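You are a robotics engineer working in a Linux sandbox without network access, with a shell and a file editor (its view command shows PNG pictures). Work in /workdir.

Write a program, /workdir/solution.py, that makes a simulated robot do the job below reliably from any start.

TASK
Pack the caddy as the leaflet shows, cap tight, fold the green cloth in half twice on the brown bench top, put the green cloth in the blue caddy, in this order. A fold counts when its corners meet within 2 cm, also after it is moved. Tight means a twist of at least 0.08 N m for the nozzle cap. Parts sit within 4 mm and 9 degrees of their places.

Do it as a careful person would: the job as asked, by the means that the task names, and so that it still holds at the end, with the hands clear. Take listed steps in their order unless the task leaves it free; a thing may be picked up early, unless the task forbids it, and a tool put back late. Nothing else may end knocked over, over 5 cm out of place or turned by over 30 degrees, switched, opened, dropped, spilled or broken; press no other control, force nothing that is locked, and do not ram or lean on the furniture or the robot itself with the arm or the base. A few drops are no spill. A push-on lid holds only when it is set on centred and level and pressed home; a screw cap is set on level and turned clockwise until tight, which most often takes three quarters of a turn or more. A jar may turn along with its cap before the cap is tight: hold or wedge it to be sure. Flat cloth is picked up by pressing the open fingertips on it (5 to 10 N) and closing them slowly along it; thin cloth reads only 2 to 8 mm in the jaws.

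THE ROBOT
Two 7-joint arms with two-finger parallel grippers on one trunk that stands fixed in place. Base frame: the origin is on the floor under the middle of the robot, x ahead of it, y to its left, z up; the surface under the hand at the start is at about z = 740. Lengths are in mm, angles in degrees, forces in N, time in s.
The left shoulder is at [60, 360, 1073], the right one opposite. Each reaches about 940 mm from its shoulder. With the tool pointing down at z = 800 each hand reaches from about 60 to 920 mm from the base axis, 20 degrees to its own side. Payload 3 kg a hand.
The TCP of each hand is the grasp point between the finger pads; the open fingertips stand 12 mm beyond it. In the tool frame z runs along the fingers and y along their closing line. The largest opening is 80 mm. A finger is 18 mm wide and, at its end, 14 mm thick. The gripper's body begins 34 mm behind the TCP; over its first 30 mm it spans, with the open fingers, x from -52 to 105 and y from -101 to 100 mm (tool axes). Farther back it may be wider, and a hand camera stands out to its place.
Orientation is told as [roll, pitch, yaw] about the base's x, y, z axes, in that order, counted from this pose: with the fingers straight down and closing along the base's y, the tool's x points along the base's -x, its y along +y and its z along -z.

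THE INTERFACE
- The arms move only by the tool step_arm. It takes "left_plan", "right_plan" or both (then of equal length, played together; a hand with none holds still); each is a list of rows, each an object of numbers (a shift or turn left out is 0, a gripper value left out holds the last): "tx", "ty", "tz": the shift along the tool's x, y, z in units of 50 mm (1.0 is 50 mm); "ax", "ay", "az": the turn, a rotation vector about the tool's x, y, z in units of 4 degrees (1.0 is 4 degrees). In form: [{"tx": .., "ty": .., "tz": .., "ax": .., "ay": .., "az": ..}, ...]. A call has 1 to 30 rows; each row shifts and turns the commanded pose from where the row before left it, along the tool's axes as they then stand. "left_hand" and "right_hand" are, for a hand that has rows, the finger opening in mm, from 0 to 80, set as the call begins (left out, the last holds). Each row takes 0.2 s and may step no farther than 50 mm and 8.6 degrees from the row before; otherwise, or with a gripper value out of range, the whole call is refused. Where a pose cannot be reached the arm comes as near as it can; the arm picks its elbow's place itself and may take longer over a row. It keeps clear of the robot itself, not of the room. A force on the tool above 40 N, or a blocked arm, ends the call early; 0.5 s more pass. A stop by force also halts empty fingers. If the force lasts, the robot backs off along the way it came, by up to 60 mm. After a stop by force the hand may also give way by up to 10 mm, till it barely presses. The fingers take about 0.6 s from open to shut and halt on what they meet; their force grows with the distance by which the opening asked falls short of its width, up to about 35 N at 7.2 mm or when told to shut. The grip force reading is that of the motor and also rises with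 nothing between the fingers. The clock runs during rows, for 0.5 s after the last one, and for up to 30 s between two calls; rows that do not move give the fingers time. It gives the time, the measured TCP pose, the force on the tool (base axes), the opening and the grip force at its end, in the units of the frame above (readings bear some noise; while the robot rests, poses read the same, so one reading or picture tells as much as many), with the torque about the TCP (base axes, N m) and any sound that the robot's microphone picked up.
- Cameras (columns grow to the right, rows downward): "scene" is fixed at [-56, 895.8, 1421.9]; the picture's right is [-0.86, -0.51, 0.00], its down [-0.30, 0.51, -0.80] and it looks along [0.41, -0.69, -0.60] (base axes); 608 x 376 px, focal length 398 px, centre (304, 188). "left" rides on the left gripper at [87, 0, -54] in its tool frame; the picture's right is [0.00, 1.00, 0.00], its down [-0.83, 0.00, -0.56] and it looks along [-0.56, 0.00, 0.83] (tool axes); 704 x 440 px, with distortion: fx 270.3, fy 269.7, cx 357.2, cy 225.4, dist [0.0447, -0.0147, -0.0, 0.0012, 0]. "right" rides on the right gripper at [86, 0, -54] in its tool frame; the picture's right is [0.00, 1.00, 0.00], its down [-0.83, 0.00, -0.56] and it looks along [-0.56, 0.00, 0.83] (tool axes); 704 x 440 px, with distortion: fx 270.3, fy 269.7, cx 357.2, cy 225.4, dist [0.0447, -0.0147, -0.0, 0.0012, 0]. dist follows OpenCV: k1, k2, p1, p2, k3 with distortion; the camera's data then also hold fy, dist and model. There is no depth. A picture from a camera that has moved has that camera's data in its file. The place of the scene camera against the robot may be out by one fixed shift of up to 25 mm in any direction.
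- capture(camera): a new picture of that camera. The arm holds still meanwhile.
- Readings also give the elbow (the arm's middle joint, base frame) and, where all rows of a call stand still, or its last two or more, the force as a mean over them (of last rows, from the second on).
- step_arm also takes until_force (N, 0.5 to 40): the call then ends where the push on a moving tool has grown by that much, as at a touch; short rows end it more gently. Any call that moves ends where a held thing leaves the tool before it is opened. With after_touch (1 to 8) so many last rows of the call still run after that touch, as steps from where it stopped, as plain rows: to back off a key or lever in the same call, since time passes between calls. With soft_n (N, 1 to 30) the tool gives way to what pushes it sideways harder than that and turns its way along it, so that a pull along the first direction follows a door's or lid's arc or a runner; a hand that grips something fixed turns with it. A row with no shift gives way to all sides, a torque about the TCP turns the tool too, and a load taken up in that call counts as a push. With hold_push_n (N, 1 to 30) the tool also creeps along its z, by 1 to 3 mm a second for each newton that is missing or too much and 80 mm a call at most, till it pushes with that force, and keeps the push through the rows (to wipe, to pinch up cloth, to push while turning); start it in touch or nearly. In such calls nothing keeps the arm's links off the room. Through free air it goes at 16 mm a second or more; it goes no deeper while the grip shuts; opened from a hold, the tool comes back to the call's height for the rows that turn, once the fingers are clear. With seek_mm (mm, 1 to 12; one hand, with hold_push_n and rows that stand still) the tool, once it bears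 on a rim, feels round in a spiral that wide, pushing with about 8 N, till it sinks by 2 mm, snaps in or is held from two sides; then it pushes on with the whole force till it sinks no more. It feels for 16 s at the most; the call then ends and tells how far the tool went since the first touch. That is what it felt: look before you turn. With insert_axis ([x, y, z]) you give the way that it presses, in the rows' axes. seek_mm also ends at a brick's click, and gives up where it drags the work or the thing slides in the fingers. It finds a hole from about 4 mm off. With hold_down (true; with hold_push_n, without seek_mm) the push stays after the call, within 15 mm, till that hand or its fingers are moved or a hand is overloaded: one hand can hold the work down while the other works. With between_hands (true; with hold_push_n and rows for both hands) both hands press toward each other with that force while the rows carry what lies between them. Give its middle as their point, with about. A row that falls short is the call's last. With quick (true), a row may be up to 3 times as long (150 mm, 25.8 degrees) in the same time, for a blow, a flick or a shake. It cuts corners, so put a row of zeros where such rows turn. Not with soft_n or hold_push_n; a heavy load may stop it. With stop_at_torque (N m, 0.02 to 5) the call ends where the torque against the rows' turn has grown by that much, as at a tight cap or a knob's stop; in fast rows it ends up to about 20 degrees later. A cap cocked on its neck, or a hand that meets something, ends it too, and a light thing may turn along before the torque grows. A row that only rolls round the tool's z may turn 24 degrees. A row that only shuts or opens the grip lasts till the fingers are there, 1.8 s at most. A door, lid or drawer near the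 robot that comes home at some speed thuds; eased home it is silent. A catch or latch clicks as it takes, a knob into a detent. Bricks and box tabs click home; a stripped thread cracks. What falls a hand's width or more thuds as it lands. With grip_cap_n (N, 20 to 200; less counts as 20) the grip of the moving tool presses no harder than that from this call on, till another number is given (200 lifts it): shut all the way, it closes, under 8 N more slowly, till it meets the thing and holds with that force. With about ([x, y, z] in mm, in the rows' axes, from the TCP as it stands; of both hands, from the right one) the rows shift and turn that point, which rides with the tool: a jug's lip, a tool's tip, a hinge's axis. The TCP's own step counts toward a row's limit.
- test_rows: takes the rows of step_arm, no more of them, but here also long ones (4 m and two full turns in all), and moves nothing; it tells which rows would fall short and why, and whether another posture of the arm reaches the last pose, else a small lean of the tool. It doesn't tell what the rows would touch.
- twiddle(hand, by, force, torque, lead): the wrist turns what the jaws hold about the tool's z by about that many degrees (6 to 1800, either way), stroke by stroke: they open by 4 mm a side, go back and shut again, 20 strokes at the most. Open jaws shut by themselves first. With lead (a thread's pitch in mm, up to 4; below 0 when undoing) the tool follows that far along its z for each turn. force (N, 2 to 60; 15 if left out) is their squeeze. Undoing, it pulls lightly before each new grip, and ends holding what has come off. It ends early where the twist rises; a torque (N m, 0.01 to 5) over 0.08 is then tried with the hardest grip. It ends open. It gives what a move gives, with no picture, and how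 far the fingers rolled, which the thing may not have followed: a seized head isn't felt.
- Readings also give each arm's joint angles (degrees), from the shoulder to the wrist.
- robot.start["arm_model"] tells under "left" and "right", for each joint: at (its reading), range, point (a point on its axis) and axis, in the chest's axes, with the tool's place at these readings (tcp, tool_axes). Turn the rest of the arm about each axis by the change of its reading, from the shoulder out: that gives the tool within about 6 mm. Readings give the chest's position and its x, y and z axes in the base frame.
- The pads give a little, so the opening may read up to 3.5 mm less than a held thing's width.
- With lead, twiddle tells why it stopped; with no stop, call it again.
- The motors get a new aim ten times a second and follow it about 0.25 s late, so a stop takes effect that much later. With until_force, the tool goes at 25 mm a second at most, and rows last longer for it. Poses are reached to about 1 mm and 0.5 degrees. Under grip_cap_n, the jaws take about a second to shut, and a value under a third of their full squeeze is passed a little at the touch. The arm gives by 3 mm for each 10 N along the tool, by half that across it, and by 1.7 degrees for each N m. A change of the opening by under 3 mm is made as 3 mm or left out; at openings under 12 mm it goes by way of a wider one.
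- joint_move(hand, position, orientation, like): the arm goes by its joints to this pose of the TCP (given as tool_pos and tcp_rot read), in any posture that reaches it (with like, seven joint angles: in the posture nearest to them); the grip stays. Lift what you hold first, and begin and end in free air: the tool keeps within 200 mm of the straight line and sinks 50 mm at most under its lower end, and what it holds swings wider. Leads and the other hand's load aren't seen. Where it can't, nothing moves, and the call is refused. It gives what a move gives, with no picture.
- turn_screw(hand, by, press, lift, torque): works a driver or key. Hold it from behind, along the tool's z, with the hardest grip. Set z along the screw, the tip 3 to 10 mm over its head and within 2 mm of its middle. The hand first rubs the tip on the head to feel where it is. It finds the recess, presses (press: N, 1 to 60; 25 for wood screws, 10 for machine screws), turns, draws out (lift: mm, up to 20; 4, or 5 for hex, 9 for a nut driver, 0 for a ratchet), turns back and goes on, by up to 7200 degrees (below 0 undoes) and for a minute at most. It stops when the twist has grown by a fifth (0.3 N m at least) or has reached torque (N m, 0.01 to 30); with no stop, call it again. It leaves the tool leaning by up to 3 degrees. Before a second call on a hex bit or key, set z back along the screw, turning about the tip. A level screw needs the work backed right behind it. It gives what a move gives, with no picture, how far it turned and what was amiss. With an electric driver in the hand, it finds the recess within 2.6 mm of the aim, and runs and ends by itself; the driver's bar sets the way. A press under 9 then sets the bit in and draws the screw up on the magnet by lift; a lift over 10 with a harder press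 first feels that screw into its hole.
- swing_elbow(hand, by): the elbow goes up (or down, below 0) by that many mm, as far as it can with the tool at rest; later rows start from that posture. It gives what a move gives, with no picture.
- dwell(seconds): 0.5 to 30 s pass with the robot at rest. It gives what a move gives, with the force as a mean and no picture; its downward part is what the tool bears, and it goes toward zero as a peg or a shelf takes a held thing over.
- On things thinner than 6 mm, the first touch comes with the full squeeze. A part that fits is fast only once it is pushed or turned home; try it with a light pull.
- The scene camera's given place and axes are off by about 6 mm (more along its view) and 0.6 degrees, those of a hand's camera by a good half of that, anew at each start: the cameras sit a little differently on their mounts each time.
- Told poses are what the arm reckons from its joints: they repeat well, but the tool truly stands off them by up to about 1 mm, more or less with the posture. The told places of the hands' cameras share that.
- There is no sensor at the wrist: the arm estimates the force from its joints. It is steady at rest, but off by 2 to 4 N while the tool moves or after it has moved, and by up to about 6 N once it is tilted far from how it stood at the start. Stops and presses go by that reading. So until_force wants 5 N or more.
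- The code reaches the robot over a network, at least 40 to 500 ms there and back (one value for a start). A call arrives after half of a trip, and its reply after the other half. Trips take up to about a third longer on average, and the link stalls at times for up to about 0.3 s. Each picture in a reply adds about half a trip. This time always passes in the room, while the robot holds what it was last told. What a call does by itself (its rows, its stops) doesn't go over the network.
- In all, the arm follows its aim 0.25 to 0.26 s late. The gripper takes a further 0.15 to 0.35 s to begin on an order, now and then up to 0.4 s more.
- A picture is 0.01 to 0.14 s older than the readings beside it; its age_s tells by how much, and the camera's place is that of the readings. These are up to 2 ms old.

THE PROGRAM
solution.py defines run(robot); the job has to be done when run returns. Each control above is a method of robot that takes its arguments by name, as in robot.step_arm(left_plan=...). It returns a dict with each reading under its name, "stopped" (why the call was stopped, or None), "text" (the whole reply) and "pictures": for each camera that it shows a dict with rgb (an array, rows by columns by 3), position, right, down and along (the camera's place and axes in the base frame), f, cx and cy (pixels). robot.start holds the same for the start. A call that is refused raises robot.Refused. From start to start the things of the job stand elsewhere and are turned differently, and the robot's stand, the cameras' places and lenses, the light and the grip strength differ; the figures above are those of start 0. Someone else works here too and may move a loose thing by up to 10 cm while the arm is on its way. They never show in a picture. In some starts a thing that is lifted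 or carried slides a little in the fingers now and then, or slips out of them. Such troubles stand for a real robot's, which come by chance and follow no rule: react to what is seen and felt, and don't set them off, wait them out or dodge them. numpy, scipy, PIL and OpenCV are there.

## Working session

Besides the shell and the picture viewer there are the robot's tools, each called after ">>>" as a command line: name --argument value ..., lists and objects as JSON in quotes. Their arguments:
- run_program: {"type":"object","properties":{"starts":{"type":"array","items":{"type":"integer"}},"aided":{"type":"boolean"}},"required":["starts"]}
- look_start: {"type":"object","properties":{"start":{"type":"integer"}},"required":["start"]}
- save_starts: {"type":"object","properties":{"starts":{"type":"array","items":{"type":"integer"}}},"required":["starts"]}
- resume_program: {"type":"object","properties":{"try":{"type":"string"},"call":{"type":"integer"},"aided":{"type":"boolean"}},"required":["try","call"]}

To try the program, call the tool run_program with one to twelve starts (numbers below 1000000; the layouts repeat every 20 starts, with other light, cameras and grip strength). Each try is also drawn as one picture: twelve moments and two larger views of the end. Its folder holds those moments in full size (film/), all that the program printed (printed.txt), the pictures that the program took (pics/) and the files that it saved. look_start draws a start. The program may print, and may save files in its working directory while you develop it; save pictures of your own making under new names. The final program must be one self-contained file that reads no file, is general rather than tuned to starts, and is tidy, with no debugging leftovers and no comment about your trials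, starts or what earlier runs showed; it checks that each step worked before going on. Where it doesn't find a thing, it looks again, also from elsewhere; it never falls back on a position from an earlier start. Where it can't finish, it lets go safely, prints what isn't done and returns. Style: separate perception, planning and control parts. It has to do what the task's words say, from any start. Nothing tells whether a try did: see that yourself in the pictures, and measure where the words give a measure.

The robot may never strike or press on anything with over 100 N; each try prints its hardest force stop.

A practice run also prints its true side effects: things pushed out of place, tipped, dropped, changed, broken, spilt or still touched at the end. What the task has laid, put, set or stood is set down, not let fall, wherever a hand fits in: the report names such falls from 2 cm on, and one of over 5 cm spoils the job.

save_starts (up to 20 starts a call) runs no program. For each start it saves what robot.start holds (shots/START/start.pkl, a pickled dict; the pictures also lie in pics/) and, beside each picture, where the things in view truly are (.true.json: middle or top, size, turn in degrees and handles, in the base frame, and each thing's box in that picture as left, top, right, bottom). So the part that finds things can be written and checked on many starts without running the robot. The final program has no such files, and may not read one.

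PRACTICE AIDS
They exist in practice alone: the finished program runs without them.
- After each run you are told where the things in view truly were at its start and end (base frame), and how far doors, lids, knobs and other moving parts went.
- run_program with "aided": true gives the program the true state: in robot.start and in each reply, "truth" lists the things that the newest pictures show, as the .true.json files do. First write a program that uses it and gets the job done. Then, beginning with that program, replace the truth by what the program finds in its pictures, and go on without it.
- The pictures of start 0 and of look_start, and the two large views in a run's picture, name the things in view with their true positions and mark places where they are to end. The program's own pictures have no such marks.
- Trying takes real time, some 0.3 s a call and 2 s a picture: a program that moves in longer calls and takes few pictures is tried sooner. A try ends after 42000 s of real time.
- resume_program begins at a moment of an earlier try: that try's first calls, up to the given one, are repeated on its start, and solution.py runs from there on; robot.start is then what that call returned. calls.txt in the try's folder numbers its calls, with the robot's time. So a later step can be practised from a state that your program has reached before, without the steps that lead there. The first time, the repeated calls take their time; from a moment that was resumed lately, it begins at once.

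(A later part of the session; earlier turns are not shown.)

View /workdir/dev/v.png

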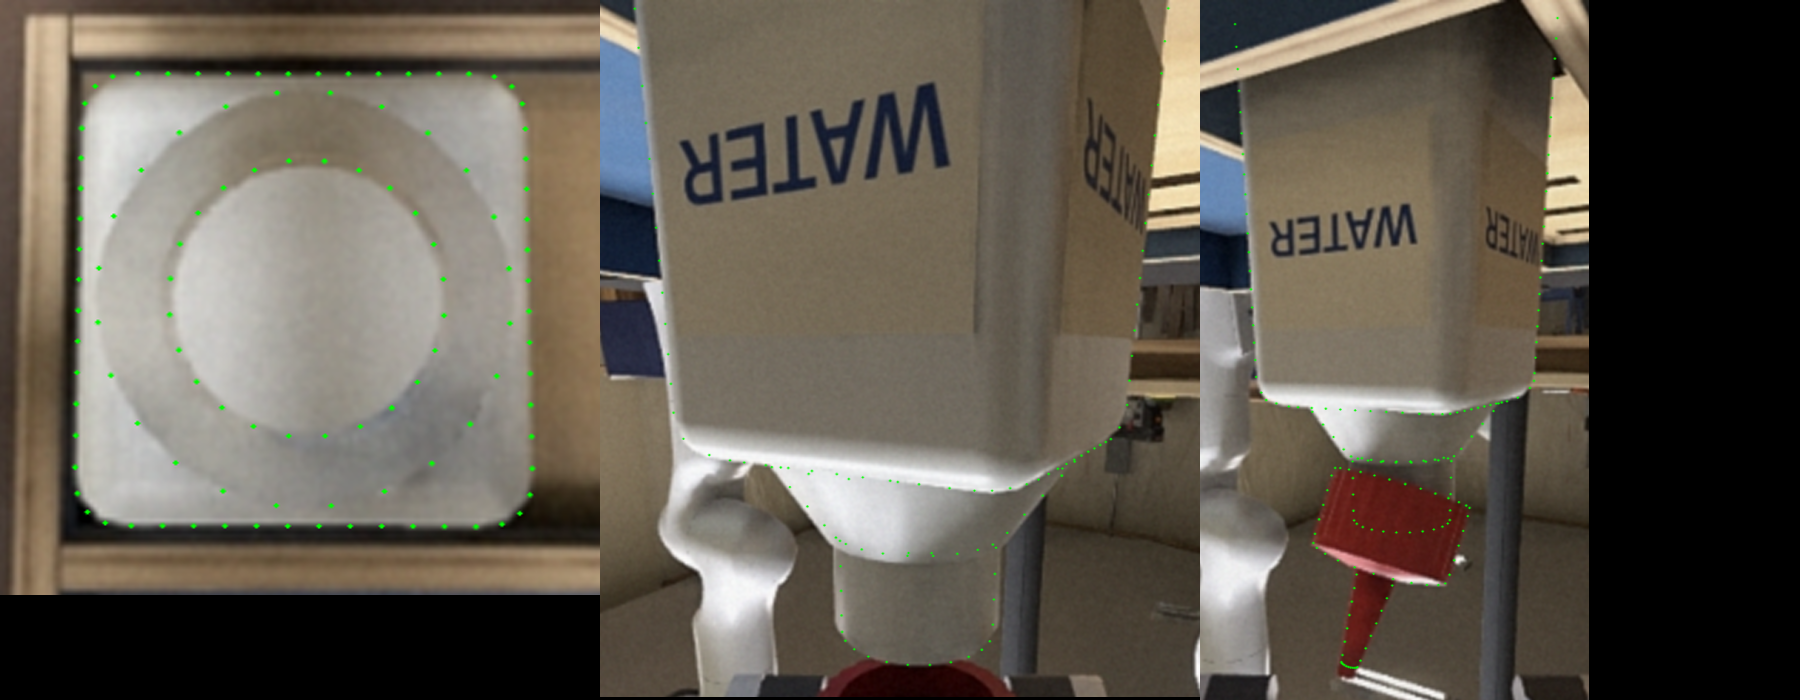

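```bash
cd /workdir; sed -n 44,53p runs/057_start816/calls.txt | tr '\n' ';'; echo; sed -n 44,53p runs/058_start816/calls.txt | tr '\n' ';'; echo; grep -h "set_on {'until" runs/054*/log.txt | cut -c1-150; grep -A14 "== RECOVER the cap is not where" runs/054_start697/log.txt | head -3;  grep -B50 "== RECOVER the cap is not where" runs/054_start697/log.txt | grep -v "^refit cap.*q0.[0-2]" | cut -c1-200 | tail -22; grep -B8 -A3 "arm was blocked" runs/054_start682/log.txt | cut -c1-220 | head -20
```

```text
44 89.6 s capture;45 91.4 s step_arm;46 91.5 s capture;47 92.7 s step_arm;48 94.4 s step_arm;49 95.9 s step_arm;50 98.9 s step_arm;51 100.3 s step_arm;52 100.4 s capture;53 101.9 s step_arm;
44 90.4 s capture;45 92.2 s step_arm;46 92.4 s capture;47 93.6 s step_arm;48 96.6 s step_arm;49 98.2 s step_arm;50 101.2 s step_arm;51 102.6 s step_arm;52 102.8 s capture;53 104.2 s step_arm;
   #68 step_ t168(623) set_on {'until_force': 5} r [513.9, -169.0, 858.4] [1.9, 80.1, 106.9] F[-2.4, -2.8, -5.5] w28.2 q[32, 40, 14, 112, -65, 101, -2
   #87 step_ t227(843) set_on {'until_force': 5} r [662.4, -220.3, 858.8] [0.3, 70.1, 150.8] F[-0.1, 0.7, 1.8] w28.4 q[27, 30, -4, 123, -114, 54, -26]
   #67 step_ t185(624) set_on {'until_force': 5} r [613.4, -219.8, 858.3] [-0.4, 80.1, 119.5] F[-2.6, -0.5, -0.4] w28.1 q[34, 38, 0, 115, -82, 83, -28
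   #114 step_ t269(956) set_on {'until_force': 5} r [614.0, -269.9, 860.5] [1.0, 69.9, 150.8] F[0.9, 0.9, 0.3] w28.3 q[27, 23, -7, 134, -119, 55, -20]
   #48 step_ t106(330) set_on {'until_force': 5} r [614.5, -169.1, 857.4] [0.2, 70.2, 90.4] F[2.2, 0.1, 0.1] w29.1 q[33, 50, 4, 86, -53, 99, -34] ["st
   #88 step_ t217(737) set_on {'until_force': 5} r [561.5, -328.7, 857.8] [-0.7, 80.0, 103.3] F[3.2, 0.6, 3.3] w28.1 q[3, 36, 24, 123, -83, 97, -21] [
   #48 step_ t88(249) set_on {'until_force': 5} r [612.4, -219.8, 864.7] [28.9, 89.9, 133.9] F[1.2, 0.8, 0.7] w28.6 q[28, 48, 9, 100, -77, 106, -29] [
   #50 step_ t104(309) set_on {'until_force': 5} r [664.1, -269.4, 864.7] [-162.1, 89.7, -57.4] F[0.2, 1.9, 0.3] w28.9 q[57, 57, -34, 98, -56, 79, -39
   #49 step_ t112(319) set_on {'until_force': 5} r [664.3, -171.1, 856.4] [-8.7, 90.0, 141.3] F[-2.1, 0.1, -2.4] w28.8 q[41, 40, -8, 117, -112, 76, -1
   #87 step_ t188(561) set_on {'until_force': 5} r [612.1, -320.4, 858.4] [-1.0, 80.0, 103.9] F[0.1, 0.3, 2.7] w28.2 q[22, 38, 3, 114, -78, 87, -27] [
   #151 step_ t459(1648) set_on {'until_force': 5} r [564.0, -220.6, 859.6] [1.0, -70.1, 148.6] F[-3.5, -5.2, 2.6] w28.1 q[1, 50, 2, 83, 32, 109, -154
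== RECOVER the cap is not where it was
   #59 step_ t136(377) withdraw  r [663.4, -428.6, 862.1] [-0.2, -20.0, 155.2] F[-0.5, -0.4, 1.0] w48.0 q[-15, 36, 8, 96, 2, 67, -164] 
   #60 step_ t137(379) withdraw  r [664.2, -428.6, 918.8] [-0.2, -19.9, 155.2] F[-1.0, -0.3, -0.3] w48.0 q[-15, 31, 8, 95, 2, 73, -163] 
   #44 step_ t110(314) bring  r [614.1, -319.8, 993.0] [-1.8, 79.8, 88.0] F[0.1, 0.2, 1.8] w44.2 q[2, 31, 27, 107, -73, 109, -36] 
   #45 pic v014 step>insert>aim_at>bring>watch_grasp>look
refine_grasp d [0. 0. 0.] err [ 0.2 -0.7 -1. ] true [614.0, -319.0, 971.0] yaw 0.0 tilt 1 [0.1s]
   #46 step_ t112(321) aim_at  r [614.5, -319.5, 874.6] [-2.6, 79.9, 87.5] F[-0.8, -0.5, 2.7] w44.2 q[4, 45, 24, 103, -76, 107, -27] 
   #47 pic v015 step>insert>aim_at>watch_grasp>look
refine_grasp d [0. 0. 0.] err [-0.3 -0.5 -0.4] true [615.0, -319.0, 852.0] yaw 0.0 tilt 1 [0.1s]
   #48 step_ t113(325) push_in  r [613.3, -319.3, 852.1] [0.9, 80.1, 91.0] F[-0.6, 1.2, 3.9] w44.2 q[5, 48, 24, 101, -76, 106, -26] 
   #49 step_ t115(330) push_in {'until_force': 6} r [614.3, -320.0, 847.1] [0.8, 80.1, 90.4] F[0.0, -0.2, 4.0] w44.2 q[5, 49, 23, 100, -76, 106, -26] ["stopped in row 7 (right hand): the force on the 
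   #50 step_ t121(344) push_in {'hold_push_n': 8, 'seek_mm': 4} r [612.1, -321.2, 823.0] [0.5, 80.1, 90.7] F[0.0, -0.1, 2.8] w44.2 q[6, 51, 22, 100, -76, 105, -25] ['the right tool went since the firs
   #51 step_ t122(347) grip  r [612.1, -321.2, 823.0] [0.6, 80.0, 90.7] F[-0.5, 0.0, 2.5] w53.1 q[6, 51, 22, 100, -76, 105, -25] 
   #52 step_ t124(349) let_go  r [611.9, -277.3, 830.8] [0.5, 80.0, 90.7] F[-0.1, 0.6, 2.8] w53.1 q[10, 53, 23, 95, -74, 108, -26] 
   #53 pic v016 step>insert>let_go>look
   #54 step_ t125(352) withdraw  r [611.8, -277.9, 948.7] [1.0, 79.9, 91.2] F[0.4, 0.8, 2.9] w53.1 q[7, 38, 26, 102, -72, 111, -33] 
   #55 step_ t126(354) withdraw  r [580.4, -277.8, 1049.8] [1.0, 79.9, 91.3] F[0.2, -0.2, 2.6] w53.1 q[6, 24, 28, 109, -68, 113, -40] 
refit bottle [ 612.8 -319.6  745.7]/[89.9  0.7] q0.50 err [ 0.2  1.4 -0.3] true [612.0, -321.0, 801.0] yaw 0.0 tilt 0 [0.0s]
direct n23 c20 w30/48 (155,20) (149,-70) rows True [1.2s]
== TAKE cap
   #56 step_ t132(365) enter  r [515.2, -422.3, 1049.6] [-0.2, -20.0, 155.3] F[-2.2, 0.0, -0.1] w53.1 q[-14, -2, 4, 122, 5, 80, -167] 
   #57 step_ t135(370) take  r [650.4, -421.8, 820.3] [-0.2, -20.0, 155.3] F[-1.3, -0.5, 0.2] w48.0 q[-14, 38, 8, 100, 2, 61, -164] 
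   #58 pic v017 step>set_on>take>sight>look
!! take Trouble the cap is not where it was
== RECOVER the cap is not where it was
   #35 step_ t113(461) take  r [801.9, -197.7, 822.7] [0.1, 30.3, 160.0] F[0.1, -1.2, 1.3] w56.1 q[1, 50, 14, 88, -61, 28, -100] 
   #36 pic v010 step>set_aside>take>sight>look
refit cap [ 824.5 -225.   754.1]/[55. 90.] q0.76 err [-1.   0.4 -0.9] true [837.0, -209.0, 755.0] yaw 55.0 tilt 90 [0.0s]
refit cap [ 824.5 -225.   754.1]/[55. 90.] q0.76 err [-1.   0.4 -0.9] true [837.0, -209.0, 755.0] yaw 55.0 tilt 90 [0.0s]
   #37 step_ t115(468) take {'until_force': 12} r [817.8, -204.2, 791.9] [0.2, 30.1, 160.0] F[0.4, -1.2, 0.9] w56.1 q[1, 56, 13, 82, -61, 27, -102] 
   #38 pic v011 step>set_aside>take>sight>look
refit cap [ 824.7 -224.4  754.1]/[54.4 90. ] q0.64 err [-0.7  0.9 -0.9] true [837.0, -209.0, 755.0] yaw 55.0 tilt 90 [0.0s]
refit cap [ 824.7 -224.4  754.1]/[54.4 90. ] q0.64 err [-0.7  0.9 -0.9] true [837.0, -209.0, 755.0] yaw 55.0 tilt 90 [0.0s]
   #39 step_ t118(478) take {'until_force': 12} r [830.6, -206.6, 768.4] [0.2, 30.1, 159.5] F[0.6, -0.7, -0.1] w56.1 q[2, 61, 13, 77, -61, 28, -103] ['the right forearm leant on something, up to 12 N', 'stopped in row 7 
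!! take Trouble stopped in row 7 (right hand): the arm was blocked; the commanded pose is now the measured one
== RECOVER stopped in row 7 (right hand): the arm was blocked; the commanded pose is now the measured one
   #40 step_ t119(482) withdraw  r [810.0, -199.1, 807.4] [0.1, 30.2, 159.5] F[0.0, 0.1, -0.1] w56.1 q[2, 53, 13, 85, -61, 28, -101] 
   #41 step_ t120(486) withdraw  r [809.0, -199.0, 919.2] [0.2, 30.0, 159.5] F[-0.2, 0.0, -0.4] w56.1 q[-2, 41, 19, 90, -53, 35, -109] 
   #42 step_ t122(491) withdraw  r [677.5, -199.3, 1049.1] [0.2, 30.1, 159.5] F[0.9, 0.0, 0.7] w56.1 q[-9, 9, 27, 119, -40, 35, -114] 
```

```bash
cd /workdir; cp -r src dev/src_057; cat dev/sub.py; cat dev/t11.py; grep -h -B3 -A1 "left the tool" runs/054*/log.txt | grep -E "^   #" | cut -c1-110 | head -40; grep -n "makeshift\|\.heart\|\.picks(\|\.places(\|stance" src/d_two_hands.py src/g_folding.py src/c_sight.py
```

```text
def sub(f,a,b):
    s=open(f).read(); assert s.count(a)==1,(f,a[:60],s.count(a)); open(f,'w').write(s.replace(a,b))
A,B,C,D,E,F,G,Z=['/workdir/src/%s.py'%n for n in('a_geometry','b_models','c_perception','d_planning','e_control','f_packing','g_folding','z_run')]
def between(f,a,b,new):
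    s=open(f).read(); i=s.index(a); j=s.index(b,i) if b else len(s); open(f,'w').write(s[:i]+new+s[j:])
T='/workdir/src/d_two_hands.py'; S='/workdir/src/c_sight.py'
exec(open('/workdir/dev/t12.py').read())
# dry run of the packing plan on recorded surveys
for a in sys.argv[1:]:
    n=int(a); t=time.time(); P=setup(n); sc=P.scene; out=[]
    def show(k,name,T):
        p=T[0]; out.append('%s%s c%d w%d%s%s'%(k,name[:3],p.cost,p.grasp.width,d(p.pick.tool),d(p.place.tool))) if k or p.cost>14 else None; sc.poses[name]=p.place.frame
    P.set_aside=lambda n,T:show('>>',n,T); P.insert=P.set_on=lambda n,T:show('',n,T); P.tighten=lambda:setattr(P,'tight',True)
    try:
        for _ in range(14):
            if P.undone(): P.step(P.undone()[0])
    except Exception as e: out.append('FAIL '+repr(e))
    print(n,P.undone(),' | '.join(out),'%.0fs'%(time.time()-t),flush=True)
   #111 step_ t337(1052) take {'until_force': 12} r [508.0, -319.3, 837.2] [0.0, 0.4, -0.2] F[-2.4, 1.4, 1.4] 
   #112 step_ t339(1057) grip  r [507.9, -319.3, 837.4] [0.0, 0.4, 0.3] F[-1.7, 1.8, 1.5] w14.0 q[5, 11, 0, 14
   #113 step_ t341(1063) take  r [510.5, -319.1, 878.4] [0.0, -0.3, 0.3] F[-2.5, -0.5, 19.7] w0.2 q[5, 4, 0, 1
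   #114 step_ t342(1067) take  r [507.0, -319.6, 902.4] [-0.4, 0.4, -0.2] F[-1.3, 1.5, -1.1] w0.0 q[5, 0, 0, 1
   #165 step_ t453(1356) take {'until_force': 12} r [417.3, -320.7, 797.9] [0.0, 60.1, -89.8] F[0.9, -0.1, -0.
   #166 step_ t455(1365) grip  r [417.3, -320.8, 798.1] [0.1, 60.1, -89.8] F[0.9, 0.0, -0.5] w12.0 q[-21, 22, 
   #167 step_ t457(1372) take  r [416.9, -320.8, 827.8] [0.0, 60.0, -89.9] F[-0.6, -0.1, 0.2] w0.0 q[-21, 16, 
   #62 pic v015 step>insert>aim_at>bring>watch_grasp>look
   #63 step_ t166(650) aim_at  r [613.4, -269.9, 895.8] [0.2, 40.1, 89.9] F[1.8, 0.9, 1.0] w34.0 q[15, 25, 5, 
   #55 pic v017 step>set_aside>set_down>bring>watch_grasp>look
   #56 step_ t160(549) set_down  r [473.4, -170.4, 796.4] [-0.2, 0.1, 122.0] F[-1.3, 2.1, -0.3] w0.0 q[-11, 22
   #132 step_ t358(1095) take {'until_force': 12} r [456.5, -420.4, 836.9] [0.3, 0.1, 0.3] F[1.7, 1.5, 0.1] w3
   #133 step_ t360(1100) grip  r [456.5, -420.4, 837.1] [0.3, 0.1, 0.3] F[1.9, 1.7, 0.4] w13.9 q[-15, 5, 6, 15
   #134 step_ t361(1104) take  r [456.1, -420.6, 867.3] [0.3, 0.1, 0.4] F[-0.5, 1.1, -1.2] w13.9 q[-15, -1, 6,
   #135 step_ t362(1107) take  r [455.3, -420.4, 904.7] [0.3, 0.1, 0.3] F[-0.6, 0.2, -1.0] w0.0 q[-14, -7, 6, 
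   #18 step_ t46(177) take {'until_force': 12} r [721.6, -429.2, 818.2] [-0.1, 39.9, 82.4] F[0.6, -0.1, 3.2] w
   #19 step_ t47(181) grip  r [722.0, -428.9, 818.4] [-0.1, 40.2, 82.1] F[1.9, -0.7, 2.9] w44.2 q[-9, 47, 15, 
   #20 step_ t49(184) take  r [721.9, -429.0, 848.0] [-0.1, 40.2, 82.1] F[0.6, -0.4, 0.8] w44.2 q[-9, 44, 15, 
   #21 step_ t51(187) take  r [722.4, -428.9, 982.5] [-0.1, 40.1, 82.1] F[0.1, -0.2, 2.5] w33.9 q[-11, 32, 19,
   #40 step_ t130(482) grip  r [597.8, -328.5, 761.6] [0.1, -0.1, 130.5] F[0.6, -1.3, 1.0] w31.0 q[-5, 32, 7, 
   #41 step_ t132(488) take  r [598.0, -328.9, 791.2] [0.1, -0.1, 130.5] F[1.7, -1.0, -1.9] w31.0 q[-6, 28, 8,
   #42 step_ t134(495) take  r [597.3, -329.3, 926.8] [0.1, -0.1, 130.5] F[0.4, 0.3, -1.5] w31.0 q[-9, 10, 13,
   #43 step_ t137(506) bring  r [470.0, -64.3, 937.1] [0.1, 0.1, 130.9] F[0.7, -0.7, -0.6] w0.0 q[9, 5, 27, 13
src/d_two_hands.py:147:            return min(shape.distance(a.inverse() @ b @ shape.points).min() for a, b in zip(*ways))
src/g_folding.py:163:    def untried(self, ends, distance):
src/g_folding.py:164:        return all(abs(np.mean(ends) - y) > distance for y in self.shunned)
src/g_folding.py:199:            self.balked = not isinstance(trouble, Slipped)
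src/c_sight.py:6:def around(mask, distance):
src/c_sight.py:7:    return cv2.distanceTransform(np.uint8(~mask), cv2.DIST_L2, 5) <= distance
```

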